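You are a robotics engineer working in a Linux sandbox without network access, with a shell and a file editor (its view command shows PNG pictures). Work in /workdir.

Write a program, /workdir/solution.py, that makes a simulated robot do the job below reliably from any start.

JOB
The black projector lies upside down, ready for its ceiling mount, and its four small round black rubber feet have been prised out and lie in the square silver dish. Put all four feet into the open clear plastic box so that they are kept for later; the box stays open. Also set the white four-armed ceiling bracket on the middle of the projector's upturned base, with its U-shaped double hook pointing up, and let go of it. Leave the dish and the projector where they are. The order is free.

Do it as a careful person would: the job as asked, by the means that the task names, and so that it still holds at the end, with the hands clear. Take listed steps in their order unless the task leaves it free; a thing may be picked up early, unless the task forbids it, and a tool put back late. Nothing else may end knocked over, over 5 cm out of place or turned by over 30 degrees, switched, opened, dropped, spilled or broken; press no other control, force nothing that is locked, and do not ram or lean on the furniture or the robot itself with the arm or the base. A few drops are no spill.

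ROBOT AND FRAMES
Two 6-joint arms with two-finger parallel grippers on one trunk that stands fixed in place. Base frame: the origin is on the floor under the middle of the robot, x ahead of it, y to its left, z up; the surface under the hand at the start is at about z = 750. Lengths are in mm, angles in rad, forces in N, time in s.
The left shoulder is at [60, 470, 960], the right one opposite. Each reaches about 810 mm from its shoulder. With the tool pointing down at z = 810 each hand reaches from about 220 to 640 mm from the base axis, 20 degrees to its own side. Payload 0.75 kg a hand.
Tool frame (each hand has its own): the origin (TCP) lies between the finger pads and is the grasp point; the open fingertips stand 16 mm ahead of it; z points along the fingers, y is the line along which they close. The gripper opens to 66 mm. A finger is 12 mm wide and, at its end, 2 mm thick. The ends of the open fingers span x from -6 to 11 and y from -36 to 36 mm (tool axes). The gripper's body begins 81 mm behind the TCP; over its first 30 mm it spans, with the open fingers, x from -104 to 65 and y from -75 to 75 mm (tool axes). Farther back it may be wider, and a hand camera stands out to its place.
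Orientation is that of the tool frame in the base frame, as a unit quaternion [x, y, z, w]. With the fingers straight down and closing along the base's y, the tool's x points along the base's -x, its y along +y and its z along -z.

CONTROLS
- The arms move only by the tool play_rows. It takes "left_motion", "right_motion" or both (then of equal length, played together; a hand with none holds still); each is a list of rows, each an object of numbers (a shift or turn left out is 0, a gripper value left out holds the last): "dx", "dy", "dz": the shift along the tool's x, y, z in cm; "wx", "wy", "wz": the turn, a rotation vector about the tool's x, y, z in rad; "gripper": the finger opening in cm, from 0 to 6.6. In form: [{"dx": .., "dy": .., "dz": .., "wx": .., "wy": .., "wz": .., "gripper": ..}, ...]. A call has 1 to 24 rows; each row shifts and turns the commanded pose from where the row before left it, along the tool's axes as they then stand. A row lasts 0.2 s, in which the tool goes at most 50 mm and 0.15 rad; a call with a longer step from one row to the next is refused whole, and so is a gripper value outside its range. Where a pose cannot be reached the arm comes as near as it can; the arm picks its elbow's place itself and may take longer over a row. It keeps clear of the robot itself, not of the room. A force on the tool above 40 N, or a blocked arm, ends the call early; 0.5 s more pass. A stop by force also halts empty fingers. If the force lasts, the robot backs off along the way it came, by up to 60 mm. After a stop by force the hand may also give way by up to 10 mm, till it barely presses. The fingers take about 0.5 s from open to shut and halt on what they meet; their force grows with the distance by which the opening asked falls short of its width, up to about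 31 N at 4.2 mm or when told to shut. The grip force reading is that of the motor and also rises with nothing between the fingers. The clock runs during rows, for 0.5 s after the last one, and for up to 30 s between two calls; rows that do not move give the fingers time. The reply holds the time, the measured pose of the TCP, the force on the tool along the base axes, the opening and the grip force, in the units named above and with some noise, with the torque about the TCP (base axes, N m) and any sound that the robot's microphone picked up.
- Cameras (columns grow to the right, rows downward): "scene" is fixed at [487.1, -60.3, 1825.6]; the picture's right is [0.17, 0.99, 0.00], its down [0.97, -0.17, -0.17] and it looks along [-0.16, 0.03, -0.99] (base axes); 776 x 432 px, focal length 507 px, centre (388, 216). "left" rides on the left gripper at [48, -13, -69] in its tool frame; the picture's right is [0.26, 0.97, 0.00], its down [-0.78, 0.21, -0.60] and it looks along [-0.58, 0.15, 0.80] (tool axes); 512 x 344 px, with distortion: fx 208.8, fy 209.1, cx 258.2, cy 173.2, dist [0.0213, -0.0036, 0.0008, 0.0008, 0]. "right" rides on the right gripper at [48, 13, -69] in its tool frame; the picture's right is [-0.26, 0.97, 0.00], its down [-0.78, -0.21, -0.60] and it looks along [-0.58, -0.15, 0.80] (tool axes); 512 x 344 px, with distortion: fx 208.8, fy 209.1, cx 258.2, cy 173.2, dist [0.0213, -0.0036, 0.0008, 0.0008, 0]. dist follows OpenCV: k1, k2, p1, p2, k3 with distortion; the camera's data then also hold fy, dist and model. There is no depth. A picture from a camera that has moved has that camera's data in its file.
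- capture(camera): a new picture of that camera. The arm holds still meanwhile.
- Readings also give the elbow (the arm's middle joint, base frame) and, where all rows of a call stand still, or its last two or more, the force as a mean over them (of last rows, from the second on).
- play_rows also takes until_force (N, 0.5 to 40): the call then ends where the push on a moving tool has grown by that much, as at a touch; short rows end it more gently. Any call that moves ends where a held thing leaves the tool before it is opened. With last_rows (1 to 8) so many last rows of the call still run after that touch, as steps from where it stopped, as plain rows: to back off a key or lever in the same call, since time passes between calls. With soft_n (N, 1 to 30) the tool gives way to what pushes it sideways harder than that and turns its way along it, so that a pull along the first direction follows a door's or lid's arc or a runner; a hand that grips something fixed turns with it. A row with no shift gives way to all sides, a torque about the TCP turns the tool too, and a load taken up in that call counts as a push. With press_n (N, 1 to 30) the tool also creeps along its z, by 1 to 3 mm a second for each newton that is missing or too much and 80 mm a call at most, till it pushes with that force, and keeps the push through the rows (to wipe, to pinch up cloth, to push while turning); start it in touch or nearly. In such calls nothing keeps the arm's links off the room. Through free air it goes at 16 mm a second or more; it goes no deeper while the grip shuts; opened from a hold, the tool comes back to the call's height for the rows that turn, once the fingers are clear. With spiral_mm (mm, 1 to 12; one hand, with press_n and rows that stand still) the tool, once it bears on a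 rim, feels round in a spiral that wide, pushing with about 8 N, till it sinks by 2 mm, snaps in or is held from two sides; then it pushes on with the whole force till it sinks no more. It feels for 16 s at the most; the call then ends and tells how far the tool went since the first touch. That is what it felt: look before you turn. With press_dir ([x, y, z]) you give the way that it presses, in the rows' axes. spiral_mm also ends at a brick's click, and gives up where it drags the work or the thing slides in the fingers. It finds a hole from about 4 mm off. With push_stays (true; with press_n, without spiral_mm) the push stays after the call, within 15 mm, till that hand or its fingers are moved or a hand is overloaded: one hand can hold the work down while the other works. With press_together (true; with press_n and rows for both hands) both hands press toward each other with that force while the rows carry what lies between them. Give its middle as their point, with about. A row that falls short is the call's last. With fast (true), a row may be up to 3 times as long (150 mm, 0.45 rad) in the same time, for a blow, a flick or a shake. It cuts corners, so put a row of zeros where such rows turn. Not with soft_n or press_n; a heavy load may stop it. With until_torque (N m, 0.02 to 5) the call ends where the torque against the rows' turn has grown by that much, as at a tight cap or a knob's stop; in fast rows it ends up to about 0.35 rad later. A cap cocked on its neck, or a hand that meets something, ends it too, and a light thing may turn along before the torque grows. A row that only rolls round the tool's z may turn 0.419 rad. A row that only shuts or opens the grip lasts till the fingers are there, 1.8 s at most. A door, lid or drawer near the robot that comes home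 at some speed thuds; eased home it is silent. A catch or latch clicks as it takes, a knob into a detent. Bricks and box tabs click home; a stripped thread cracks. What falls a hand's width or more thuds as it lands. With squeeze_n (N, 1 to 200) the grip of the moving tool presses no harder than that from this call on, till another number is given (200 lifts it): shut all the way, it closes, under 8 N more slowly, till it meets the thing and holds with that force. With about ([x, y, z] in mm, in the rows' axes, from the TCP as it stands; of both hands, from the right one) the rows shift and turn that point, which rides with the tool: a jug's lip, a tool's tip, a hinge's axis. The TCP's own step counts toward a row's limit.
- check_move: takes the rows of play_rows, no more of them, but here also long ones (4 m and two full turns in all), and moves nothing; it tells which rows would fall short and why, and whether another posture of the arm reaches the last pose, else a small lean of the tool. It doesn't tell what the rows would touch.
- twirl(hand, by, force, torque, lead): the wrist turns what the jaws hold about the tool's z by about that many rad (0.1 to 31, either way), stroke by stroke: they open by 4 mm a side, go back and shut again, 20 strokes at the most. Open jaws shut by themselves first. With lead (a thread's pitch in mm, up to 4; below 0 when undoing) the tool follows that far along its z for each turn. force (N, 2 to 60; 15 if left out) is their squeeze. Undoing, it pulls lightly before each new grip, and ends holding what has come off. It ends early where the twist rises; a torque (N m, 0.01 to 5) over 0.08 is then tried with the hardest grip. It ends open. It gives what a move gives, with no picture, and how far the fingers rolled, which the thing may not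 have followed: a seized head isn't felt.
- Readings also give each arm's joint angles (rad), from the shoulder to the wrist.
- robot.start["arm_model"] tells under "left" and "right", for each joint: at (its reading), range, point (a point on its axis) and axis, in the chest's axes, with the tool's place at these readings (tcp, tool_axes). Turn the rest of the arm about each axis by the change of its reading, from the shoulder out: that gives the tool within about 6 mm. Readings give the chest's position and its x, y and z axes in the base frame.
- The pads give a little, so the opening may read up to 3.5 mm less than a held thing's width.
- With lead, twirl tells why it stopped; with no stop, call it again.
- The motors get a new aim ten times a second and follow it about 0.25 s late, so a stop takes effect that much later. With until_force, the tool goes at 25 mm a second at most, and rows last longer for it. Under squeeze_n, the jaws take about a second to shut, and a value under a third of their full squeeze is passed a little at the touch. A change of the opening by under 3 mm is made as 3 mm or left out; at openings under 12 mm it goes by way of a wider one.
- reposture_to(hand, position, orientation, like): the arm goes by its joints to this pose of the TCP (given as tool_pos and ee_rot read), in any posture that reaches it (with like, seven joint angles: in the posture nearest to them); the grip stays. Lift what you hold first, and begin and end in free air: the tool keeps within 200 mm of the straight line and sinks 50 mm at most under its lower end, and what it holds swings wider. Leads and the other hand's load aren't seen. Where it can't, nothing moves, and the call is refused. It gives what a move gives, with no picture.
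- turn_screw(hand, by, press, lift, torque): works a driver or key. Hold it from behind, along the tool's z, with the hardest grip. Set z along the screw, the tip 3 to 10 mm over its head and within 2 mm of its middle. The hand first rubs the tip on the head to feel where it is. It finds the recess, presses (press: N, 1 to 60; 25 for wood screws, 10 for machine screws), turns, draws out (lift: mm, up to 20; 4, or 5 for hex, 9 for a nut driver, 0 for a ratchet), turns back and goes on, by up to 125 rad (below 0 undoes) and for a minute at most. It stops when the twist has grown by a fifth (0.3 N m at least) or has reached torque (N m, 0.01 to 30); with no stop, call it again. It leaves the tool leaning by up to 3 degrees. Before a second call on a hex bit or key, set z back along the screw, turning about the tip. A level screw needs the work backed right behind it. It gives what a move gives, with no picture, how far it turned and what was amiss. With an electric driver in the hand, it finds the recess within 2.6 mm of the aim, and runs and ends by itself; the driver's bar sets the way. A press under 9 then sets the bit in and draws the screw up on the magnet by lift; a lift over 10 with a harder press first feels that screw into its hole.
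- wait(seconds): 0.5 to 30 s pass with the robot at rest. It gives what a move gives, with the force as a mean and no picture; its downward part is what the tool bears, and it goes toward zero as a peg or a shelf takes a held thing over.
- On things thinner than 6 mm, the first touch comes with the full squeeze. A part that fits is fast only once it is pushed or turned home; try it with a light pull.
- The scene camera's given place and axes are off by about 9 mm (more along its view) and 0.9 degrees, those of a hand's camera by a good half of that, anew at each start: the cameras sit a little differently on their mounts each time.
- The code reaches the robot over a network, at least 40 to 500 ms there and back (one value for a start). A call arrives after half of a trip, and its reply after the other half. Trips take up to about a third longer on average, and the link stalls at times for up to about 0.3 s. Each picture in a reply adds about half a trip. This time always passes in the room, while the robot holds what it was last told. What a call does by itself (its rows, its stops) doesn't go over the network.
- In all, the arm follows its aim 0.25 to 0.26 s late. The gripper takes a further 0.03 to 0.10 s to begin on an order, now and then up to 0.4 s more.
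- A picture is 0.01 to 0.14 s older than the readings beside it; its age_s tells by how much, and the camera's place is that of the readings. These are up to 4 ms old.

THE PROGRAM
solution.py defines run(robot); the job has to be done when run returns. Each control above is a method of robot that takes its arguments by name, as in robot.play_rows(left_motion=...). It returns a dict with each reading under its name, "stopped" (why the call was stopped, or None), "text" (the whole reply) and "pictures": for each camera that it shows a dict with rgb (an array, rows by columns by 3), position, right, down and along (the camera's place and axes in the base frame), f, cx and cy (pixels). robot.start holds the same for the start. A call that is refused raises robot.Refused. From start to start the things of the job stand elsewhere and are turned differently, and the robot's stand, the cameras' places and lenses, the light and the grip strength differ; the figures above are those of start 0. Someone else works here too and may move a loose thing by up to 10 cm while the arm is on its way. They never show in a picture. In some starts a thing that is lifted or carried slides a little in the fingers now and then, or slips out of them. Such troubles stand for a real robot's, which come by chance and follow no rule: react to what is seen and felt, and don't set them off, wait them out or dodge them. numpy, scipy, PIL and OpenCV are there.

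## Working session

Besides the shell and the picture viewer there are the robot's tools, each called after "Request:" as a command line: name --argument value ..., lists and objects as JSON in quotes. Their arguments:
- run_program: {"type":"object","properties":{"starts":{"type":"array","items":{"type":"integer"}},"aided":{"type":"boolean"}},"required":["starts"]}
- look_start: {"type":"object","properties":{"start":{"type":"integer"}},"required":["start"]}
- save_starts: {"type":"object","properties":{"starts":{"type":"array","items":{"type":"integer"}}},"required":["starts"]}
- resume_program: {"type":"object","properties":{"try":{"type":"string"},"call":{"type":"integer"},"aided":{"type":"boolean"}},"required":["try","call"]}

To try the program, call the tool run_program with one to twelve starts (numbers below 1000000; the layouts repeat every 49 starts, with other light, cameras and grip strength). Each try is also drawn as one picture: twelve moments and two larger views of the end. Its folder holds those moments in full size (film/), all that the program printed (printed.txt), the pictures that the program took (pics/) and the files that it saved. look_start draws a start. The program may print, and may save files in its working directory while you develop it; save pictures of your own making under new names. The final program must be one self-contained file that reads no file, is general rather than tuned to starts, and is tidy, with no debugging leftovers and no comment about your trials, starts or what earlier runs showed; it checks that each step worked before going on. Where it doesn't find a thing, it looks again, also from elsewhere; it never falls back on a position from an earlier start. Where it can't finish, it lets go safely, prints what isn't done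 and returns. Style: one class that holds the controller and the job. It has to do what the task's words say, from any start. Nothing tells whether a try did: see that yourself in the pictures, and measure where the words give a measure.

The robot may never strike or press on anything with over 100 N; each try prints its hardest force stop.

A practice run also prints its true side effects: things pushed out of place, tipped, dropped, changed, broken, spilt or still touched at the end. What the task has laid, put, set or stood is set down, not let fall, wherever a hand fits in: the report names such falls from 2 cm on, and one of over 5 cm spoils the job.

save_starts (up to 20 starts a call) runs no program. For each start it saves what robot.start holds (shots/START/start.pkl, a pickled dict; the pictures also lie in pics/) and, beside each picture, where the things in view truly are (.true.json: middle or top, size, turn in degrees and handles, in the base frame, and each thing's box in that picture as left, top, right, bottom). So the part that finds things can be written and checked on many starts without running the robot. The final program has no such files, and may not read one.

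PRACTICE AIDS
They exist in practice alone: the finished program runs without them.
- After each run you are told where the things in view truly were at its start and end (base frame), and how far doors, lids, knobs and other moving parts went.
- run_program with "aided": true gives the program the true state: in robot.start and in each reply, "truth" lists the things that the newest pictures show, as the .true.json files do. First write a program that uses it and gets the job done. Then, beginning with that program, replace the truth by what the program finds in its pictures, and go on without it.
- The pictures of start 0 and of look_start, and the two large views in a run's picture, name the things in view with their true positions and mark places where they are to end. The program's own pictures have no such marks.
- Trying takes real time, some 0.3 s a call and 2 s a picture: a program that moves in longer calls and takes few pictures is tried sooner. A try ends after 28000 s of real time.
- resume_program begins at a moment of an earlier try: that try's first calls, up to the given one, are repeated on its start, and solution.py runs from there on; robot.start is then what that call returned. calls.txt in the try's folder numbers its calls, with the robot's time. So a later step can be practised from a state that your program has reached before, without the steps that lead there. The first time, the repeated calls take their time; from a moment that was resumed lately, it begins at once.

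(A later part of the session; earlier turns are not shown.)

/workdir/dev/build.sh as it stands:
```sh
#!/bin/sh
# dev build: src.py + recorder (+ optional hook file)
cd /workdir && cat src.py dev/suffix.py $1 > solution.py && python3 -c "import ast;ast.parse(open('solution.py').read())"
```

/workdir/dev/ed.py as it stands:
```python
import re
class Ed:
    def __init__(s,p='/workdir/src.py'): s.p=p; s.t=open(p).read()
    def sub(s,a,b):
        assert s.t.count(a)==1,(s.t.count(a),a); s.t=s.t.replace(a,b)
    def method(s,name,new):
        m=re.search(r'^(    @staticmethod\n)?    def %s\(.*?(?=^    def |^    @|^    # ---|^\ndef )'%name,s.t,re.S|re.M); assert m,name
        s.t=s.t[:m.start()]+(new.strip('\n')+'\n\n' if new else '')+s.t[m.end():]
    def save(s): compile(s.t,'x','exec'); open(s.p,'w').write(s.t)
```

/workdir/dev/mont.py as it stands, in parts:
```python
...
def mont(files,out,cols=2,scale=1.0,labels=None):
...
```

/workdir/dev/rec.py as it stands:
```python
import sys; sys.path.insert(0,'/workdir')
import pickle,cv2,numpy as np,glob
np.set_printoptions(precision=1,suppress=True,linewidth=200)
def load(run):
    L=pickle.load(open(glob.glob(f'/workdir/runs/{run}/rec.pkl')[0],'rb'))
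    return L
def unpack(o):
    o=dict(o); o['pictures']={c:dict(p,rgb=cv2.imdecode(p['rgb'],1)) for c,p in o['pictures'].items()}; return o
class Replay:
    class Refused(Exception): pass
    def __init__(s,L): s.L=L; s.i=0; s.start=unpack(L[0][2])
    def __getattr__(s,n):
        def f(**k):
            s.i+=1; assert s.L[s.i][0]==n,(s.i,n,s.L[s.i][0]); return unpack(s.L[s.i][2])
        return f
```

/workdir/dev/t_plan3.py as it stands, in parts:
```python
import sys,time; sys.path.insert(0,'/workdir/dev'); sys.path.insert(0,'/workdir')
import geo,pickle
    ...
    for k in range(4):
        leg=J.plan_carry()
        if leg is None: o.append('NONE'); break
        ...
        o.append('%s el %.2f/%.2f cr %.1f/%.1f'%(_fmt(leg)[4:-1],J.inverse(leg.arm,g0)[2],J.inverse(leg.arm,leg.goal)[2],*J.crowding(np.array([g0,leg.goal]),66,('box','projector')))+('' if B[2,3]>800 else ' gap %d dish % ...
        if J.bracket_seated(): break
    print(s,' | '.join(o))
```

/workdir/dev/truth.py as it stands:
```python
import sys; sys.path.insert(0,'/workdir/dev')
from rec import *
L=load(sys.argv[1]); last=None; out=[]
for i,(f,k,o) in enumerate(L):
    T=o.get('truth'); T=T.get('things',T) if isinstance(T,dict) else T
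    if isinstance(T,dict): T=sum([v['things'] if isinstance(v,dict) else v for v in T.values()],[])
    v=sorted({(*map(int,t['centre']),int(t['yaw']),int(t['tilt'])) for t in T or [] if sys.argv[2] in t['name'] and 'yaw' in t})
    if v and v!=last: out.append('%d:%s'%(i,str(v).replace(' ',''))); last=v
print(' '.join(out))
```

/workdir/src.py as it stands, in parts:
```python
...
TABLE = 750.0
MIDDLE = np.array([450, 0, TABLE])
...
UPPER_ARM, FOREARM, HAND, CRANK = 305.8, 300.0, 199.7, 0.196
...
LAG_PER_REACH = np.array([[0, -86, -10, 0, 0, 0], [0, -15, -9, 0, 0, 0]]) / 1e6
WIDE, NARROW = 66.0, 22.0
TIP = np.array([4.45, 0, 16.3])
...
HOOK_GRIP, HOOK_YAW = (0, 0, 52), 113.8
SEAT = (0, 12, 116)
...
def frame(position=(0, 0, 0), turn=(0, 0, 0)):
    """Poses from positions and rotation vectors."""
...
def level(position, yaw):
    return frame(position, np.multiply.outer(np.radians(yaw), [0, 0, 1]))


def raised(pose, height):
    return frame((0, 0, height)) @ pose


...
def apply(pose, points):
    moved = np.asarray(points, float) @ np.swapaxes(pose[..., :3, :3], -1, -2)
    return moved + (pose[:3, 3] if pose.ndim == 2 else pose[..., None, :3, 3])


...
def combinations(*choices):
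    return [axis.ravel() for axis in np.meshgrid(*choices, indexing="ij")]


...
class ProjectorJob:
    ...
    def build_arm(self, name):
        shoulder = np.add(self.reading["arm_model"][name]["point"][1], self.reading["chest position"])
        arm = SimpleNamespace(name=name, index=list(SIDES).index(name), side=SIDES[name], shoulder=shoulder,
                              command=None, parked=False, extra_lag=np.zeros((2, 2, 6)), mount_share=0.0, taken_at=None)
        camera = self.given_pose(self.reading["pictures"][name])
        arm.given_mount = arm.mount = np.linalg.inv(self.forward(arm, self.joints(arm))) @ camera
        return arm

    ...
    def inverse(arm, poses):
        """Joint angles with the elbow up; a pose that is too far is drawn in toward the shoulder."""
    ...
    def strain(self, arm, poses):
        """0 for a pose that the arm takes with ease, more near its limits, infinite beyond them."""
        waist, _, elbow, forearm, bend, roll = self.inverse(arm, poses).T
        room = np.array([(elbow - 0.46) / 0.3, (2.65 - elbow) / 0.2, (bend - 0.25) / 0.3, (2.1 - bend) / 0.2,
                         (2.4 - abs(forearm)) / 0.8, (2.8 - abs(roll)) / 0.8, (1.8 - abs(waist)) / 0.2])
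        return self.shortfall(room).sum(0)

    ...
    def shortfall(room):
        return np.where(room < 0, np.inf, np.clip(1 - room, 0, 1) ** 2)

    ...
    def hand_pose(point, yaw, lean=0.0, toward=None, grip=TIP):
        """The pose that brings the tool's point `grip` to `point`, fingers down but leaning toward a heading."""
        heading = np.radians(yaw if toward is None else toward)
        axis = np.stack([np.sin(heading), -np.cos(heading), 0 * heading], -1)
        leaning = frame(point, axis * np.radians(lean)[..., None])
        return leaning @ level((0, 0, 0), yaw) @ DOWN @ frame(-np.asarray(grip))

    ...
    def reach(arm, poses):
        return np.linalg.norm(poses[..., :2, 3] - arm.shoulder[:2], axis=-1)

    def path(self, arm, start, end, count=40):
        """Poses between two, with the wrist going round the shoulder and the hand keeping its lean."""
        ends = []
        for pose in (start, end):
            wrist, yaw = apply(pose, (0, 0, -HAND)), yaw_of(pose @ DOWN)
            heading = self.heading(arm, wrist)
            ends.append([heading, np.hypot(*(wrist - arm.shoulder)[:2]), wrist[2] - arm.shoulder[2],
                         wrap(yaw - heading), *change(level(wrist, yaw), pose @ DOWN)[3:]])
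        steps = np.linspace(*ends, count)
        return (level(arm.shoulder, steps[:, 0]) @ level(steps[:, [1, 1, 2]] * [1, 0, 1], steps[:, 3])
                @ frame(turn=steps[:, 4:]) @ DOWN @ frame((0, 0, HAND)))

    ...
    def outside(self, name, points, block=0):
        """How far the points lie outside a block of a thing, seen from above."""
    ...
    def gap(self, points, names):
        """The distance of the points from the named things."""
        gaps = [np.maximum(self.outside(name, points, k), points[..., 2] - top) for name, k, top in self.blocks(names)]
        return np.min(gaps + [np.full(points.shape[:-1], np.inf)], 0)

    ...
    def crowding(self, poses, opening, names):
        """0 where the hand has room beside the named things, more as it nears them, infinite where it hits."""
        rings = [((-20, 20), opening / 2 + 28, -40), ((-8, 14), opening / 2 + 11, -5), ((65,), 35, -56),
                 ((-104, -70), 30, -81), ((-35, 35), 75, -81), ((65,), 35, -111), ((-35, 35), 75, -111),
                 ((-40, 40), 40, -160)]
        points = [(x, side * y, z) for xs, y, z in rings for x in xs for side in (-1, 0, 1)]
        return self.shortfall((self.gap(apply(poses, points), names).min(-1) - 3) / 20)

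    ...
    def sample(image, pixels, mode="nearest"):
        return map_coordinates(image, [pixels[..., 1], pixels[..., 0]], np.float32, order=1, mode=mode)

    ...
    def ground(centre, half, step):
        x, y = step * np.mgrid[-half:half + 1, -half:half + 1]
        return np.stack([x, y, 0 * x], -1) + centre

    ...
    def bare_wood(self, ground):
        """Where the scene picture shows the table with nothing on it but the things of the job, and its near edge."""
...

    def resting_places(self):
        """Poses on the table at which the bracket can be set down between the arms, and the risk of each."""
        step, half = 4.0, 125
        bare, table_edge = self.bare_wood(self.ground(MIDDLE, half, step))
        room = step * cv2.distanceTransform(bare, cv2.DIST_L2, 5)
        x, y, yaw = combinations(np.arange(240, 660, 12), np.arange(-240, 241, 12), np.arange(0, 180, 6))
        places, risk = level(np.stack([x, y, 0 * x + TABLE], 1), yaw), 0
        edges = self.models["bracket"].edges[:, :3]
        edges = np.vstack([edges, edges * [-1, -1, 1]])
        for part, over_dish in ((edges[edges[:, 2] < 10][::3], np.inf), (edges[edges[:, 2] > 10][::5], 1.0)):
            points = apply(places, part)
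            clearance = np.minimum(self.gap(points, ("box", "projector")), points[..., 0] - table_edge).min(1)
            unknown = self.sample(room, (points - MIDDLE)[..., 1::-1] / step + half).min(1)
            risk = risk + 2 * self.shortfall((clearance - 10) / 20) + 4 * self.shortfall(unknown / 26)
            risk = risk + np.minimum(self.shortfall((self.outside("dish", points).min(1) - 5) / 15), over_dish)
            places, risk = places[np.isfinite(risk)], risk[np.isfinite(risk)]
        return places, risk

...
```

```bash
cd /workdir && cat > /tmp/e.py <<'E'
import sys; sys.path.insert(0,'/workdir/dev')
from ed import Ed
e=Ed()
e.sub('WIDE, NARROW =','STRENGTH = 1115.0  # the greatest lever at which a shoulder lifts the bracket\nWIDE, NARROW =')
e.sub('''command=None, parked=False, extra_lag=np.zeros((2, 2, 6)), mount_share=0.0, taken_at=None)''','''command=None, parked=False, extra_lag=np.zeros((2, 2, 6)), strength=STRENGTH,
                              mount_share=0.0, taken_at=None)''')
e.sub('''    def path(self''','''    def lever(self, arm, poses):
        """A measure of the torque on the shoulder with the bracket in the hand."""
        elbow = UPPER_ARM * np.sin(self.inverse(arm, poses)[..., 1])
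        return 0.17 * elbow + 0.78 * self.reach(arm, poses @ frame((0, 0, -HAND))) + self.reach(arm, poses)

    def lifting_strain(self, arm, poses):
        """A stretched arm is too weak for the bracket, and the friction in its joints reads as a great force."""
        elbow = self.inverse(arm, raised(poses, 80))[..., 2]
        return 6 * self.shortfall((arm.strength - self.lever(arm, poses)) / 120) + 2 * self.shortfall((elbow - 0.62) / 0.4)

    def path(self''')
e.method('resting_places','''
    def standing_risk(self, places):
        """How risky it is to stand the bracket on the table at each of these poses; it may straddle the dish."""
        step, half = 4.0, 125
        bare, table_edge = self.bare_wood(self.ground(MIDDLE, half, step))
        room = step * cv2.distanceTransform(bare, cv2.DIST_L2, 5)
        edges, risk = self.models["bracket"].edges[:, :3], np.zeros(len(places))
        for part, over_dish in ((edges[edges[:, 2] < 10][::3], np.inf), (edges[edges[:, 2] > 10][::4], 0.7)):
            open_ = np.isfinite(risk)
            points = apply(places[open_], part)
            clearance = np.minimum(self.gap(points, ("box", "projector")), points[..., 0] - table_edge).min(1)
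            unknown = self.sample(room, (points - MIDDLE)[..., 1::-1] / step + half).min(1)
            beside_dish = 2 * self.shortfall((self.outside("dish", points).min(1) - 1) / 20)
            risk[open_] += (3 * self.shortfall((clearance - 5) / 25) + 4 * self.shortfall(unknown / 26)
                            + np.minimum(beside_dish, over_dish))
        return risk
''')
e.method('plan_carry','''
    def holding_cost(self, arm, poses):
        cost = self.strain(arm, poses)
        able = np.isfinite(cost)
        cost[able] += 3 * self.crowding(poses[able], WIDE, ("box", "projector"))
        return cost

    def plan_carry(self, under_way=None):
        """The first leg of the cheapest way to the projector, which may pass the bracket on by way of the table.

        A leg has an arm, a hold (the hand's pose in the bracket's frame), the place to which the bracket is slid before
        it is lifted, and its goal. A leg under way keeps its arm and hold. Gives None where there is no way.
        """
        x, y, yaw = combinations(np.arange(240, 640, 9), np.arange(-200, 201, 9), np.arange(0, 360, 6))
        rests = level(np.stack([x, y, 0 * x + TABLE], 1), yaw)
        reaches = np.array([self.reach(arm, rests) for arm in self.arms])
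        rests = rests[(reaches.min(0) < 670) & (reaches.max(0) < 730)]
        risk = self.standing_risk(rests)
        askew, flip = combinations([0, -4, 4, -8, 8], [0, 180])
        ends = np.vstack([self.things["projector"] @ level(SEAT, askew + flip), rests[np.isfinite(risk)]])
        risk = np.r_[np.abs(askew) / 4, risk[np.isfinite(risk)]]

        lengths = np.arange(0, 161, 10)
        shifts = apply(level((0, 0, 0), np.arange(0, 360, 20)), np.outer(lengths, [1, 0, 0]))
        slid = frame(shifts.reshape(-1, 3)) @ self.things["bracket"]
        sliding = self.standing_risk(slid).reshape(shifts.shape[:2]) + 1 + lengths / 80
        sliding = np.maximum.accumulate(np.where(lengths > 0, sliding, 0), axis=1).ravel()

        legs = []
        for arm in self.arms:
            for yaw, lean in zip(*combinations([HOOK_YAW, HOOK_YAW + 180], np.arange(0, 56, 5))):
                hold = self.hand_pose(HOOK_GRIP, yaw, lean, grip=TIP - [0, 0, 10])
                holding, lifting = self.holding_cost(arm, ends @ hold), self.lifting_strain(arm, ends @ hold)
                here = self.holding_cost(arm, slid @ hold)
                starting = sliding + np.maximum(here[0], here) + self.lifting_strain(arm, slid @ hold)
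                legs.append(SimpleNamespace(
                    number=len(legs), arm=arm, hold=hold, slid=slid[starting.argmin()], starting=starting.min(),
                    taking=holding + lifting, ending=holding + np.minimum(lifting / 3, 2) + risk + 2 + (lean / 50) ** 4))
        remaining = np.where(np.arange(len(ends)) < len(askew), 0, np.inf)
        for _ in range(2):
            remaining = np.min([remaining] + [leg.taking + (leg.ending + remaining).min() for leg in legs], 0)
        for leg in legs:
            leg.goal = ends[(leg.ending + remaining).argmin()]
            leg.cost = (leg.ending + remaining).min() + (0 if under_way else leg.starting)
        best = legs[under_way.number] if under_way else min(legs, key=lambda leg: leg.cost)
        return best if np.isfinite(best.cost) else None
''')
e.save()
t=Ed('/workdir/dev/t_plan3.py')
i=t.t.index("        g0="); j=t.t.index("        if J.bracket_seated")
t.t=t.t[:i]+'''        sl=np.linalg.norm((leg.slid-J.things['bracket'])[:3,3]); g=np.array([leg.slid@leg.hold,leg.goal@leg.hold]); J.things['bracket']=B=leg.goal
        E=apply(B,J.models['bracket'].edges[:,:3])
        o.append('c%.1f %s t%d%s T%d/%d cr %.1f/%.1f'%(leg.cost,leg.arm.name[0],np.degrees(np.arccos(-leg.hold[2,2]))+.5,' SLIDE%d'%sl if sl else '',*J.lever(leg.arm,g),*J.crowding(g,66,('box','projector')))+('' if B[2,3]>800 else ' (%d,%d) gap %d dish %d'%(*B[:2,3],J.gap(E,('box','projector')).min(),J.outside('dish',E[E[:,2]<760]).min())))
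'''+t.t[j:]; t.save()
E
python3 /tmp/e.py && sh dev/build.sh && time (OMP_NUM_THREADS=1 python3 dev/t_plan3.py $(seq 0 17) > /tmp/a & OMP_NUM_THREADS=1 python3 dev/t_plan3.py $(seq 18 34) >/tmp/b; wait; cat /tmp/a /tmp/b)
```

```text
0 c8.8 r t25 T1006/969 cr 0.0/0.0 (384,-38) gap 34 dish 14 | c4.4 l t25 T1055/723 cr 0.3/0.0
1 c6.1 r t40 T1020/1034 cr 0.0/0.0 (402,25) gap 26 dish 18 | c2.1 l t20 T1003/683 cr 0.0/0.0
2 c7.2 r t40 T1020/951 cr 0.0/0.0 (393,-47) gap 72 dish 10 | c3.7 l t35 T1051/733 cr 0.0/0.0
3 c7.4 r t45 SLIDE20 T1023/1021 cr 0.0/0.0 (393,7) gap 44 dish 10 | c2.1 l t25 T995/657 cr 0.0/0.0
4 c9.1 r t30 SLIDE50 T996/986 cr 0.0/0.0 (393,-29) gap 20 dish 4 | c3.6 l t25 T1050/657 cr 0.1/0.0
5 c6.3 r t30 T997/1012 cr 0.0/0.0 (393,-11) gap 31 dish 5 | c2.2 l t30 T1009/705 cr 0.0/0.0
6 c5.8 r t40 T1020/1037 cr 0.0/0.0 (411,25) gap 68 dish 25 | c2.1 l t25 T1008/665 cr 0.0/0.0
7 c12.6 r t20 T1017/966 cr 0.0/0.0 (375,-83) gap 9 dish 17 | c5.9 l t50 T1061/974 cr 0.1/0.0
8 c7.3 r t40 T1020/975 cr 0.0/0.0 (393,-38) gap 51 dish 6 | c3.3 l t30 T1048/745 cr 0.0/0.0
9 c5.4 r t15 T995/933 cr 0.0/0.0 (348,-47) gap 98 dish 7 | c2.4 l t30 T1018/698 cr 0.0/0.0
10 c6.8 r t35 SLIDE39 T1004/1019 cr 0.0/0.0 (393,-2) gap 66 dish 11 | c2.1 l t25 T1009/656 cr 0.0/0.0
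11 c12.3 r t40 SLIDE50 T1013/1023 cr 0.0/0.0 (438,-38) gap 49 dish 15 | c6.7 l t35 T1088/863 cr 0.3/0.0
12 c9.1 r t40 T1020/953 cr 0.0/0.0 (393,-38) gap 16 dish 11 | c4.1 l t30 T1053/853 cr 0.2/0.0
13 c11.5 r t35 SLIDE50 T1019/1038 cr 0.1/0.0 (438,-29) gap 48 dish 11 | c5.2 l t55 T1035/771 cr 0.2/0.0
14 c15.5 r t30 SLIDE60 T1010/1006 cr 0.0/0.0 (438,-65) gap 53 dish 15 | c9.6 l t45 T1101/875 cr 0.5/0.0
15 c8.0 r t35 SLIDE29 T1024/1031 cr 0.0/0.0 (402,25) gap 24 dish 11 | c2.1 l t25 T1003/730 cr 0.0/0.0
16 c5.8 r t40 T1020/1037 cr 0.0/0.0 (411,25) gap 40 dish 25 | c2.1 l t25 T1008/693 cr 0.0/0.0
17 c15.9 r t25 T1050/954 cr 0.0/0.0 (393,-47) gap 5 dish 15 | c7.6 l t30 T1072/831 cr 1.0/0.0
18 c7.3 r t35 SLIDE39 T1004/1006 cr 0.0/0.0 (393,-11) gap 21 dish 11 | c2.5 l t25 T1023/797 cr 0.0/0.0
19 c8.4 r t50 T1051/1055 cr 0.0/0.1 (402,7) gap 29 dish 8 | c2.1 l t25 T1002/676 cr 0.0/0.0
20 c10.0 r t40 T1021/928 cr 0.0/0.0 (393,-65) gap 45 dish 8 | c6.4 l t35 T1079/755 cr 0.4/0.0
21 c7.7 r t35 SLIDE39 T1006/993 cr 0.0/0.0 (393,-20) gap 39 dish 6 | c2.9 l t25 T1037/674 cr 0.0/0.0
22 c5.0 r t10 T957/983 cr 0.0/0.0 (357,-20) gap 24 dish 19 | c2.1 l t25 T1009/811 cr 0.0/0.0
23 c6.6 r t40 T1021/1008 cr 0.0/0.0 (402,7) gap 21 dish 10 | c2.2 l t30 T1007/704 cr 0.0/0.0
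24 c10.1 r t40 SLIDE50 T1011/1070 cr 0.0/0.0 (438,-2) gap 47 dish 10 | c3.3 l t30 T1048/884 cr 0.0/0.0
25 c5.8 r t40 T1020/1037 cr 0.0/0.0 (411,25) gap 89 dish 25 | c2.1 l t30 T1000/530 cr 0.0/0.0
26 c6.3 r t30 SLIDE50 T996/956 cr 0.0/0.0 (330,7) gap 28 dish 51 | c2.2 l t20 T995/521 cr 0.0/0.0
27 c8.9 r t30 SLIDE30 T1043/1024 cr 0.0/0.2 (393,-2) gap 17 dish 11 | c2.3 l t25 T1009/770 cr 0.0/0.0
28 c6.6 r t25 SLIDE50 T1007/966 cr 0.0/0.0 (330,7) gap 21 dish 51 | c2.2 l t20 T996/855 cr 0.0/0.0
29 c7.2 r t40 T1020/952 cr 0.0/0.0 (393,-47) gap 30 dish 10 | c3.7 l t35 T1051/807 cr 0.0/0.0
30 c6.3 r t25 SLIDE50 T1007/966 cr 0.0/0.0 (330,7) gap 52 dish 51 | c2.2 l t20 T995/661 cr 0.0/0.0
31 c12.9 r t35 SLIDE39 T998/1038 cr 0.0/0.0 (438,-29) gap 16 dish 10 | c6.7 l t35 T1075/1016 cr 0.6/0.0
32 c6.3 r t30 SLIDE50 T996/956 cr 0.0/0.0 (330,7) gap 55 dish 51 | c2.2 l t20 T995/657 cr 0.0/0.0
33 c4.8 r t20 T982/992 cr 0.0/0.0 (357,7) gap 40 dish 34 | c2.0 l t20 T991/644 cr 0.0/0.0
34 c4.1 r t25 T923/1011 cr 0.0/0.0 (375,16) gap 34 dish 87 | c2.0 l t20 T998/519 cr 0.0/0.0
real	2m20.405s
user	4m1.129s
sys	0m12.045s
```

```bash
cd /workdir && tail -42 runs/011_start1/trace.txt | sed 's/lag.*\]\]//; s/-> None//' | cut -c1-140 | grep -v "box\|dish"; python3 dev/truth.py 011_start1 "ceiling" | tail -c 420; python3 - <<'E'
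import cv2,glob,sys
sys.path.insert(0,'dev'); from mont import mont
ims=[]
for r in('011_start1','011_start27'):
    im=cv2.imread(f'runs/{r}/film.png'); ims.append(cv2.resize(im[620:900,100:480],None,fx=1.65,fy=1.65,interpolation=cv2.INTER_CUBIC))
mont(ims,'/tmp/m.png',2)
E
```

```text
190    move(L, <461.7 16.7 957.3 y-90.5 t15.0>)  err [-8.4, 5.0, -1.8] rot 0.6  g 37.6
191    settle(L, <461.7 16.7 957.3 y-90.5 t15.0>, 4.0) 
191    move(L, <419.0 311.2 957.3 y-76.0 t15.0>)  err [0.6, -0.4, -2.9] rot 0.3  g 37.6
192    settle(L, <419.0 311.2 957.3 y-76.0 t15.0>, 4.0) 
193   match(viewS, projector, <417.8 301.2 750.0 y-10.0 t0.0>, 20, 10) -> fit(<419.3 300.3 749.5 y-10.7 t0.7> 0.49/1.00)
193   match(viewS, projector, <417.8 301.2 750.0 y-10.0 t0.0>, 140, 180) -> fit(<419.3 300.3 749.5 y-10.7 t0.7> 0.49/1.00)
193   lower(L, <419.0 311.2 950.2 y-76.0 t15.0>) 
193    move(L, <419.0 311.2 950.2 y-76.0 t15.0>)  err [0.7, 0.4, 0.6] rot 0.2  g 37.6
195   match(viewS, bracket, <419.3 314.1 893.5 y-9.8 t0.5>, 30, 15) -> fit(<418.7 311.2 893.7 y-7.8 t0.3> 0.53/1.00)
195   settle(L, <419.1 314.0 943.2 y-78.1 t15.1>, 2.5) 
195    move(L, <419.1 314.0 943.2 y-78.1 t15.1>)  err [0.3, 0.9, 0.7] rot 0.3  g 37.6
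196   touch_down(L, <419.1 314.0 925.2 y-78.1 t15.1>, 0.0) 
196    move(L, <419.1 314.0 940.8 y-78.1 t15.1>)  err [0.1, -0.3, 1.0] rot 0.3  g 37.6
197    move(L, <419.1 314.0 937.6 y-78.1 t15.1>)  err [0.0, -0.5, 2.6] rot 0.5  g 37.6
198    move(L, <419.1 314.0 934.5 y-78.1 t15.1>)  err [-0.2, -0.2, 3.2] rot 0.4  g 37.6
199    move(L, <419.1 314.0 931.4 y-78.1 t15.1>)  err [0.2, -0.5, 2.4] rot 0.2  g 37.6
200    move(L, <419.1 314.0 928.2 y-78.1 t15.1>)  err [-0.6, -0.3, 2.1] rot 0.3  g 37.6
201    move(L, <419.1 314.0 925.1 y-78.1 t15.1>)  err [-0.0, -0.6, 1.5] rot 0.3  g 37.7
202    move(L, <419.1 314.0 922.0 y-78.1 t15.1>)  err [0.6, -0.2, 3.9] rot 0.7  g 37.6
203    move(L, <419.1 314.0 918.9 y-78.1 t15.1>)  err [0.5, -0.8, 6.5] rot 0.7  g 37.6
204   let_go(L) 
204    grip(L, 66.0) -> 65.6
205    move(L, <420.0 313.3 1000.4 y-77.8 t15.8>)  err [-0.6, 1.1, -1.0] rot 0.1  g 65.6
206 move_bracket() -> True
206  find(bracket, projector) -> True
206    move(L, <264.2 611.7 1066.2 y20.0 t0.0>)  err [-3.2, -2.5, -0.3] rot 0.2  g 65.6
208    match(viewS, projector, <417.8 301.1 750.0 y-10.0 t0.0>, 20, 10) -> fit(<418.7 301.8 749.6 y-10.2 t0.9> 0.61/1.00)
208    match(viewS, projector, <417.8 301.1 750.0 y-10.0 t0.0>, 140, 180) -> fit(<426.5 311.7 749.5 y165.4 t0.0> 0.39/1.00)
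208    match(viewS, projector, <450.0 0.0 750.0 y0.0 t0.0>, 560, 180) -> fit(<418.7 301.7 749.7 y-10.1 t0.9> 0.63/1.00)
208    learn(viewS, projector)  now <418.2 301.3 750.0 y-10.1 t0.0> errs [1.3, -4.4, -0.7, -0.2, -0.4, 0.1]
208    match(viewS, bracket, <418.5 313.7 866.0 y-9.8 t0.0>, 20, 10) -> fit(<418.7 316.9 866.5 y-11.2 t0.2> 0.95/1.00)
208    learn(viewS, bracket)  now <418.8 317.1 866.0 y-11.2 t0.0> errs [1.4, -4.3, -0.7, -0.2, -0.4, 0.1]
208  bracket_seated() -> True
5,-67,1)] 172:[(458,22,777,-67,0)] 173:[(459,21,775,-67,0)] 174:[(459,20,775,-67,0)] 176:[(459,18,775,-68,0)] 189:[(456,19,775,-68,0)] 190:[(449,23,919,-68,2)] 191:[(415,306,912,-53,8)] 193:[(416,306,908,-53,9)] 195:[(416,310,901,-55,9)] 196:[(416,310,899,-55,7)] 197:[(415,310,898,-55,7)] 198:[(415,311,895,-55,5)] 199:[(415,311,892,-55,4)] 200:[(414,313,888,-55,2)] 201:[(414,314,885,-55,0)] 202:[(415,314,884,-55,0)]
```

View /tmp/m.png

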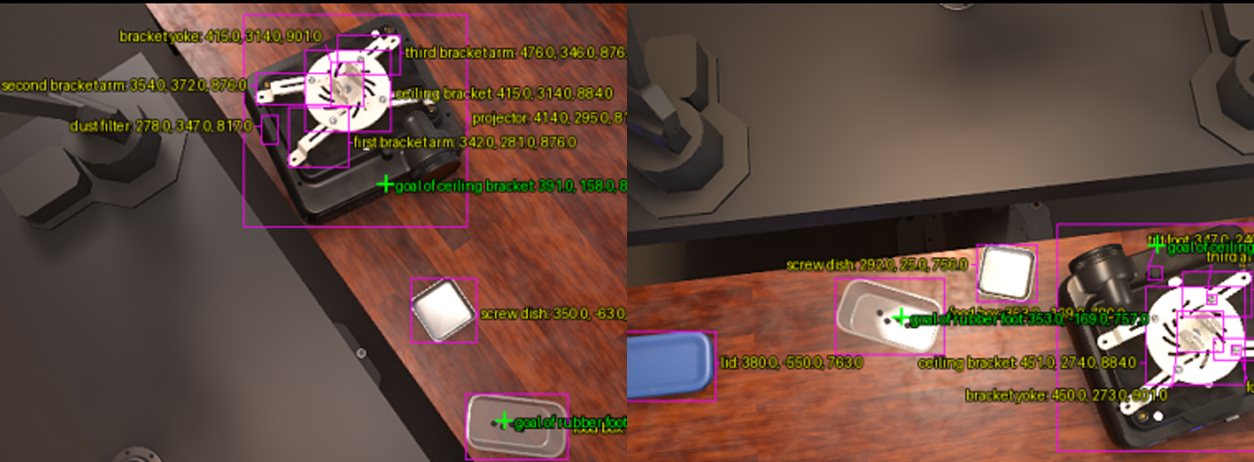

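```bash
cd /workdir && wc -l src.py && sed -n 1,360p src.py
```

```text
1010 src.py
"""Puts four rubber feet into the clear box and sets the ceiling bracket on the upturned projector.

Lengths are in mm, poses are 4 x 4 matrices in the base frame, yaws and leans are in degrees.
"""
from contextlib import suppress
from types import SimpleNamespace

import cv2
import numpy as np
from scipy.ndimage import map_coordinates
from scipy.spatial import cKDTree
from scipy.spatial.transform import Rotation

TABLE = 750.0
MIDDLE = np.array([450, 0, TABLE])
FEET = 4

# The arms. Joints: waist, shoulder, elbow, forearm roll, wrist bend, wrist roll.
SIDES = {"right": -1, "left": 1}
UPPER_ARM, FOREARM, HAND, CRANK = 305.8, 300.0, 199.7, 0.196
LIMITS = np.array([[-2.0, -1.6, 0.42, -2.6, 0.1, -2.95], [2.0, 2.0, 2.75, 2.6, 2.17, 2.95]])
# How far a command has to lead a joint that turns backward or forward, and what each mm of reach adds to that.
LAG = np.array([[-2, 0, -8, -3, -6, -2], [2, 4, 3, 3, 5, 4]]) / 1e3
LAG_PER_REACH = np.array([[0, -86, -10, 0, 0, 0], [0, -15, -9, 0, 0, 0]]) / 1e6
STRENGTH = 1115.0  # the greatest lever at which a shoulder lifts the bracket
WIDE, NARROW = 66.0, 22.0
TIP = np.array([4.45, 0, 16.3])

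# The things, each in a frame under its middle.
FLOORS = {"dish": 4.0, "box": 3.0}
BOX_SPOTS = ((24, -3), (-24, 3), (8, 4), (-8, -4))
ARM_ROOTS = np.array([[41.6, 40.0], [44.5, -39.6], [-41.6, -39.4], [-44.8, 40.0]])
ARM_HOLES = np.array([[113.0, 61.4], [129.8, -62.0], [-124.5, -65.4], [-130.0, 62.0]])
HOOK_GRIP, HOOK_YAW = (0, 0, 52), 113.8
SEAT = (0, 12, 116)
STICKERS = ((5, 83, 13, 13, 6.5), (92.5, 102, 13, 13, 6.5), (3, 50.5, 45, 13, 3), (-7, -73.5, 22, 15, 7.5))
# Rounded blocks: x, y, length, width, corner radius, height.
BLOCKS = {"dish": ((0, 0, 90, 90, 13, 12),),
          "box": ((0, 0, 162, 90, 24, 61),),
          "bracket": ((0, 0, 142, 142, 71, 28), (0, 0, 50, 50, 25, 80)),
          "projector": ((4, 2, 308, 280, 30, 98), (2, 14, 270, 210, 20, 116), (82, -108, 96, 116, 8, 120))}


def frame(position=(0, 0, 0), turn=(0, 0, 0)):
    """Poses from positions and rotation vectors."""
    position, turn = np.broadcast_arrays(np.asarray(position, float), np.asarray(turn, float))
    pose = np.tile(np.eye(4), position.shape[:-1] + (1, 1))
    pose[..., :3, :3] = Rotation.from_rotvec(turn.reshape(-1, 3).copy()).as_matrix().reshape(turn.shape + (3,))
    pose[..., :3, 3] = position
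    return pose


def level(position, yaw):
    return frame(position, np.multiply.outer(np.radians(yaw), [0, 0, 1]))


def raised(pose, height):
    return frame((0, 0, height)) @ pose


def change(start, end):
    """Shift and rotation vector from one pose to another, in the axes of the first."""
    step = np.linalg.inv(start) @ end
    return np.r_[step[:3, 3], Rotation.from_matrix(step[:3, :3]).as_rotvec()]


def apply(pose, points):
    moved = np.asarray(points, float) @ np.swapaxes(pose[..., :3, :3], -1, -2)
    return moved + (pose[:3, 3] if pose.ndim == 2 else pose[..., None, :3, 3])


def yaw_of(pose):
    return np.degrees(np.arctan2(pose[1, 0] - pose[0, 1], pose[0, 0] + pose[1, 1]))


def wrap(angle, period=360):
    return (angle + period / 2) % period - period / 2


def unit(vectors):
    return vectors / (np.linalg.norm(vectors, axis=-1, keepdims=True) + 1e-9)


def combinations(*choices):
    return [axis.ravel() for axis in np.meshgrid(*choices, indexing="ij")]


DOWN = frame(turn=(0, np.pi, 0))


class ProjectorJob:
    """The arm controller, the picture reading and the job itself."""

    def __init__(self, robot):
        self.robot = robot
        self.reading = robot.start
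        self.models = self.build_models()
        self.arms = [self.build_arm(name) for name in SIDES]
        self.things = {}
        self.scene = None
        self.feet_in_box = 0
        self.missed_spots = []
        self.seated = False
        # A Kalman filter holds the joints' offsets, the scene camera's error and the things' places.
        self.errors = np.zeros((3, 6))
        joints = np.radians([1.3, 1.0, 1.3, 3.5, 2.2, 3.5])
        self.doubt = np.diag(np.r_[joints, joints, 7, 7, 14, np.radians([0.7] * 3), np.zeros(3 * len(BLOCKS))] ** 2)

    # ------------------------------------------------------------------ kinematics

    def build_arm(self, name):
        shoulder = np.add(self.reading["arm_model"][name]["point"][1], self.reading["chest position"])
        arm = SimpleNamespace(name=name, index=list(SIDES).index(name), side=SIDES[name], shoulder=shoulder,
                              command=None, parked=False, extra_lag=np.zeros((2, 2, 6)), strength=STRENGTH,
                              mount_share=0.0, taken_at=None)
        camera = self.given_pose(self.reading["pictures"][name])
        arm.given_mount = arm.mount = np.linalg.inv(self.forward(arm, self.joints(arm))) @ camera
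        return arm

    def joints(self, arm):
        angles = np.delete(self.reading[arm.name + "_joint angles"], 2)
        return angles * [-arm.side, 1, 1, -arm.side, 1, -arm.side] + [0, CRANK, -CRANK, 0, 0, 0]

    def tool(self, arm):
        """Where the hand truly is, as far as the pictures have shown."""
        return self.forward(arm, self.joints(arm) + self.errors[arm.index])

    def opening(self, arm):
        return self.reading[arm.name + "_grip_width"]

    @staticmethod
    def forward(arm, joints):
        pose = frame(arm.shoulder)
        for angle, axis, length in zip(joints.T, (2, 1, 1, 2, 1, 2), (0, UPPER_ARM, FOREARM, 0, HAND, 0)):
            pose = pose @ frame(turn=np.multiply.outer(angle, np.eye(3)[axis])) @ frame((0, 0, length))
        return pose

    @staticmethod
    def inverse(arm, poses):
        """Joint angles with the elbow up; a pose that is too far is drawn in toward the shoulder."""
        x, y, z = (poses[..., :3, 3] - HAND * poses[..., :3, 2] - arm.shoulder).T
        square = x * x + y * y + z * z - UPPER_ARM ** 2 - FOREARM ** 2
        waist, elbow = np.arctan2(y, x), np.arccos(np.clip(square / (2 * UPPER_ARM * FOREARM), -1, 0.9))
        shoulder = np.arctan2(np.hypot(x, y), z) - np.arctan2(np.sin(elbow), UPPER_ARM / FOREARM + np.cos(elbow))
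        undo = frame(turn=np.multiply.outer(shoulder + elbow, [0, -1, 0])) @ level((0, 0, 0), -np.degrees(waist))
        wrist = undo @ poses
        return np.stack([waist, shoulder, elbow, np.arctan2(wrist[..., 1, 2], wrist[..., 0, 2]),
                         np.arccos(np.clip(wrist[..., 2, 2], -1, 1)),
                         np.arctan2(wrist[..., 2, 1], -wrist[..., 2, 0])], -1)

    def strain(self, arm, poses):
        """0 for a pose that the arm takes with ease, more near its limits, infinite beyond them."""
        waist, _, elbow, forearm, bend, roll = self.inverse(arm, poses).T
        room = np.array([(elbow - 0.46) / 0.3, (2.65 - elbow) / 0.2, (bend - 0.25) / 0.3, (2.1 - bend) / 0.2,
                         (2.4 - abs(forearm)) / 0.8, (2.8 - abs(roll)) / 0.8, (1.8 - abs(waist)) / 0.2])
        return self.shortfall(room).sum(0)

    @staticmethod
    def shortfall(room):
        return np.where(room < 0, np.inf, np.clip(1 - room, 0, 1) ** 2)

    @staticmethod
    def hand_pose(point, yaw, lean=0.0, toward=None, grip=TIP):
        """The pose that brings the tool's point `grip` to `point`, fingers down but leaning toward a heading."""
        heading = np.radians(yaw if toward is None else toward)
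        axis = np.stack([np.sin(heading), -np.cos(heading), 0 * heading], -1)
        leaning = frame(point, axis * np.radians(lean)[..., None])
        return leaning @ level((0, 0, 0), yaw) @ DOWN @ frame(-np.asarray(grip))

    @staticmethod
    def heading(arm, point):
        return np.degrees(np.arctan2(point[1] - arm.shoulder[1], point[0] - arm.shoulder[0]))

    @staticmethod
    def reach(arm, poses):
        return np.linalg.norm(poses[..., :2, 3] - arm.shoulder[:2], axis=-1)

    def lever(self, arm, poses):
        """A measure of the torque on the shoulder with the bracket in the hand."""
        elbow = UPPER_ARM * np.sin(self.inverse(arm, poses)[..., 1])
        return 0.17 * elbow + 0.78 * self.reach(arm, poses @ frame((0, 0, -HAND))) + self.reach(arm, poses)

    def lifting_strain(self, arm, poses):
        """A stretched arm is too weak for the bracket, and the friction in its joints reads as a great force."""
        elbow = self.inverse(arm, raised(poses, 80))[..., 2]
        return 6 * self.shortfall((arm.strength - self.lever(arm, poses)) / 120) + 2 * self.shortfall((elbow - 0.62) / 0.4)

    def path(self, arm, start, end, count=40):
        """Poses between two, with the wrist going round the shoulder and the hand keeping its lean."""
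        ends = []
        for pose in (start, end):
            wrist, yaw = apply(pose, (0, 0, -HAND)), yaw_of(pose @ DOWN)
            heading = self.heading(arm, wrist)
            ends.append([heading, np.hypot(*(wrist - arm.shoulder)[:2]), wrist[2] - arm.shoulder[2],
                         wrap(yaw - heading), *change(level(wrist, yaw), pose @ DOWN)[3:]])
        steps = np.linspace(*ends, count)
        return (level(arm.shoulder, steps[:, 0]) @ level(steps[:, [1, 1, 2]] * [1, 0, 1], steps[:, 3])
                @ frame(turn=steps[:, 4:]) @ DOWN @ frame((0, 0, HAND)))

    # ------------------------------------------------------------------ motion

    def sync(self, arm):
        """Commands the arm to where it stands, so that the pose on which the rows build is known."""
        command = np.clip(self.joints(arm), *LIMITS)
        pose = self.forward(arm, command)
        with suppress(self.robot.Refused):
            self.reading = self.robot.reposture_to(
                hand=arm.name, position=pose[:3, 3].tolist(), like=list(self.reading[arm.name + "_joint angles"]),
                orientation=Rotation.from_matrix(pose[:3, :3]).as_quat().tolist())
        arm.command = command

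    def play(self, arm, rows):
        """Plays rows; raises InterruptedError if they are cut short."""
        arm.parked = False
        for first in range(0, len(rows), 24):
            try:
                self.reading = self.robot.play_rows(**{arm.name + "_motion": rows[first:first + 24]})
                trouble = self.reading["stopped"] or next((key for key in self.reading if "out of reach" in key), None)
            except self.robot.Refused as refusal:
                trouble = repr(refusal)
            if trouble:
                arm.command = None
                raise InterruptedError(trouble)

    def rows_along(self, arm, commands, speed):
        """Rows that lead evenly through a series of joint commands."""
        poses = self.forward(arm, commands)
        steps = np.array([change(a, b) for a, b in zip(poses, poses[1:])])
        shares = np.maximum(np.linalg.norm(steps[:, :3], axis=1) / speed, np.linalg.norm(steps[:, 3:], axis=1) / 0.11)
        along = np.r_[0, np.cumsum(shares + 1e-6)]
        stops = np.linspace(0, along[-1], int(along[-1]) + 2)
        poses = self.forward(arm, np.stack([np.interp(stops, along, joint) for joint in commands.T], 1))
        return [dict(zip(("dx", "dy", "dz", "wx", "wy", "wz"), (change(a, b) / [10, 10, 10, 1, 1, 1]).tolist()))
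                for a, b in zip(poses, poses[1:])]

    def move(self, arm, *goals, speed=36.0, opening=None, free=True):
        """Moves through the goals. Each joint is led by the lag of its friction, which is refined in free air."""
        if arm.command is None:
            self.sync(arm)
        poses = np.vstack([self.path(arm, a, b) for a, b in zip((self.tool(arm),) + goals, goals)])
        angles = np.clip(np.unwrap(self.inverse(arm, poses), axis=0) - self.errors[arm.index], *LIMITS)
        loaded = int(self.holds_bracket(arm))
        forward, commands = np.full(6, 0.5), [arm.command]
        for before, after, reach in zip(angles, angles[1:], self.reach(arm, poses)):
            lag = LAG + LAG_PER_REACH * reach * (1 + 0.4 * loaded) + arm.extra_lag[loaded]
            forward = np.clip(forward + (after - before) / 0.003, 0, 1)
            commands.append(after + lag[0] * (1 - forward) + lag[1] * forward)
        arm.command = angles[-1] + lag.mean(0)
        rows = self.rows_along(arm, np.array(commands), speed) + [{"dx": 0.0}] * 2
        rows += self.rows_along(arm, np.array([commands[-1], arm.command]), 36.0)
        if opening is not None:
            rows[0]["gripper"] = opening / 10
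        self.play(arm, rows)
        if free:
            short = np.clip(angles[-1] - self.joints(arm), -0.02, 0.02)
            arm.extra_lag[loaded] += short * (0.15 + 0.35 * np.array([1 - forward, forward]))
            arm.extra_lag = np.clip(arm.extra_lag, -0.04, 0.04)

    def settle(self, arm, goal, within):
        """Repeats a short move till the hand is at the goal; raises InterruptedError if it does not get near."""
        for _ in range(5):
            if self.miss(arm, goal) < within:
                return
            self.move(arm, goal, speed=15.0)
        if self.miss(arm, goal) > 3 * within:
            raise InterruptedError("the hand does not get to its place")

    def miss(self, arm, goal):
        step = change(self.forward(arm, self.inverse(arm, goal)) @ frame(TIP), self.tool(arm) @ frame(TIP))
        return np.linalg.norm(np.r_[goal[:3, :3] @ step[:3] * [1, 1, 0.4], 50 * step[3:]])

    def travel(self, arm, goal, opening=None):
        """Goes to the goal over whatever stands between."""
        start = self.tool(arm)
        fingertips = apply(self.path(arm, start, goal), [TIP])
        height = self.tallest_near(fingertips, 70) + 40
        over = [raised(pose, max(0, height - pose[2, 3])) for pose in (start, goal)]
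        self.move(arm, *over, goal, opening=opening)

    def lift(self, arm, height):
        self.move(arm, raised(self.tool(arm), height), speed=20.0)

    def lower(self, arm, goal):
        """Goes down to the goal in stages; raises InterruptedError if something is in the way."""
        height = self.tool(arm)[2, 3] - goal[2, 3]
        for above in np.linspace(height, 0, 2 + int(abs(height) / 25))[1:]:
            self.move(arm, raised(goal, above), speed=10.0, free=False)
            if self.tool(arm)[2, 3] - goal[2, 3] > above + 8 or self.miss(arm, raised(goal, above)) > 9:
                raise InterruptedError("something is in the way below the hand")

    def touch_down(self, arm, goal, give):
        """Lowers the hand in small steps toward the goal and past it, till the shoulder is held back by `give` rad."""
        give *= self.reach(arm, goal)
        for above in np.arange(self.tool(arm)[2, 3] - goal[2, 3], -8 - give, -0.5 * give)[1:]:
            self.move(arm, raised(goal, above), speed=10.0, free=False)
            if self.tool(arm)[2, 3] - goal[2, 3] > above + give:
                break

    def grip(self, arm, opening):
        self.play(arm, [{"gripper": opening / 10}, {"dx": 0.0}])
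        return self.opening(arm)

    def park(self, arm):
        if not arm.parked:
            rest = self.hand_pose(arm.shoulder + [200, 140 * arm.side, 90], 20 * arm.side)
            start = self.tool(arm)
            self.move(arm, raised(start, max(0, TABLE + 190 - start[2, 3])), rest)
            arm.parked = True

    def holds_foot(self, arm):
        return arm.taken_at is not None and 1.5 < self.opening(arm) < 13

    def holds_bracket(self, arm):
        return arm.taken_at is not None and 28 < self.opening(arm) < 50

    def take(self, arm):
        arm.taken_at = self.tool(arm)
        self.grip(arm, 0)

    def let_go(self, arm):
        arm.taken_at = None
        self.grip(arm, WIDE if self.opening(arm) > NARROW + 3 else NARROW - 4)
        self.lift(arm, 75)

    def free_hand(self, arm):
        """Puts what the hand holds back where it was taken, lets go and draws the hand up."""
        with suppress(InterruptedError):
            if self.holds_bracket(arm):
                self.carry_over(arm, arm.taken_at)
                self.touch_down(arm, arm.taken_at, 0.016)
            elif self.holds_foot(arm):
                self.travel(arm, raised(arm.taken_at, 25))
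                self.lower(arm, raised(arm.taken_at, 6))
        with suppress(InterruptedError):
            self.let_go(arm)

    def attempt(self, step, *args):
        """Does a step and gives its result; where a motion is cut short, frees the hands and gives None."""
        try:
            return step(*args)
        except InterruptedError as trouble:
            print(f"{step.__name__} was cut short: {trouble}")
            for arm in self.arms:
                if not arm.parked:
                    self.free_hand(arm)
            return None

    # ------------------------------------------------------------------ room to move

    def outside(self, name, points, block=0):
        """How far the points lie outside a block of a thing, seen from above."""
        if name not in self.things:
            return np.full(np.shape(points)[:-1], np.inf)
        x, y, length, width, radius, _ = BLOCKS[name][block]
        local = apply(np.linalg.inv(self.things[name]), points)[..., :2]
        over = np.abs(local - [x, y]) - [length / 2 - radius, width / 2 - radius]
        return np.linalg.norm(np.maximum(over, 0), axis=-1) + np.minimum(over.max(-1), 0) - radius

    def blocks(self, names):
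        """The name, number and top of each block of the named things."""
```

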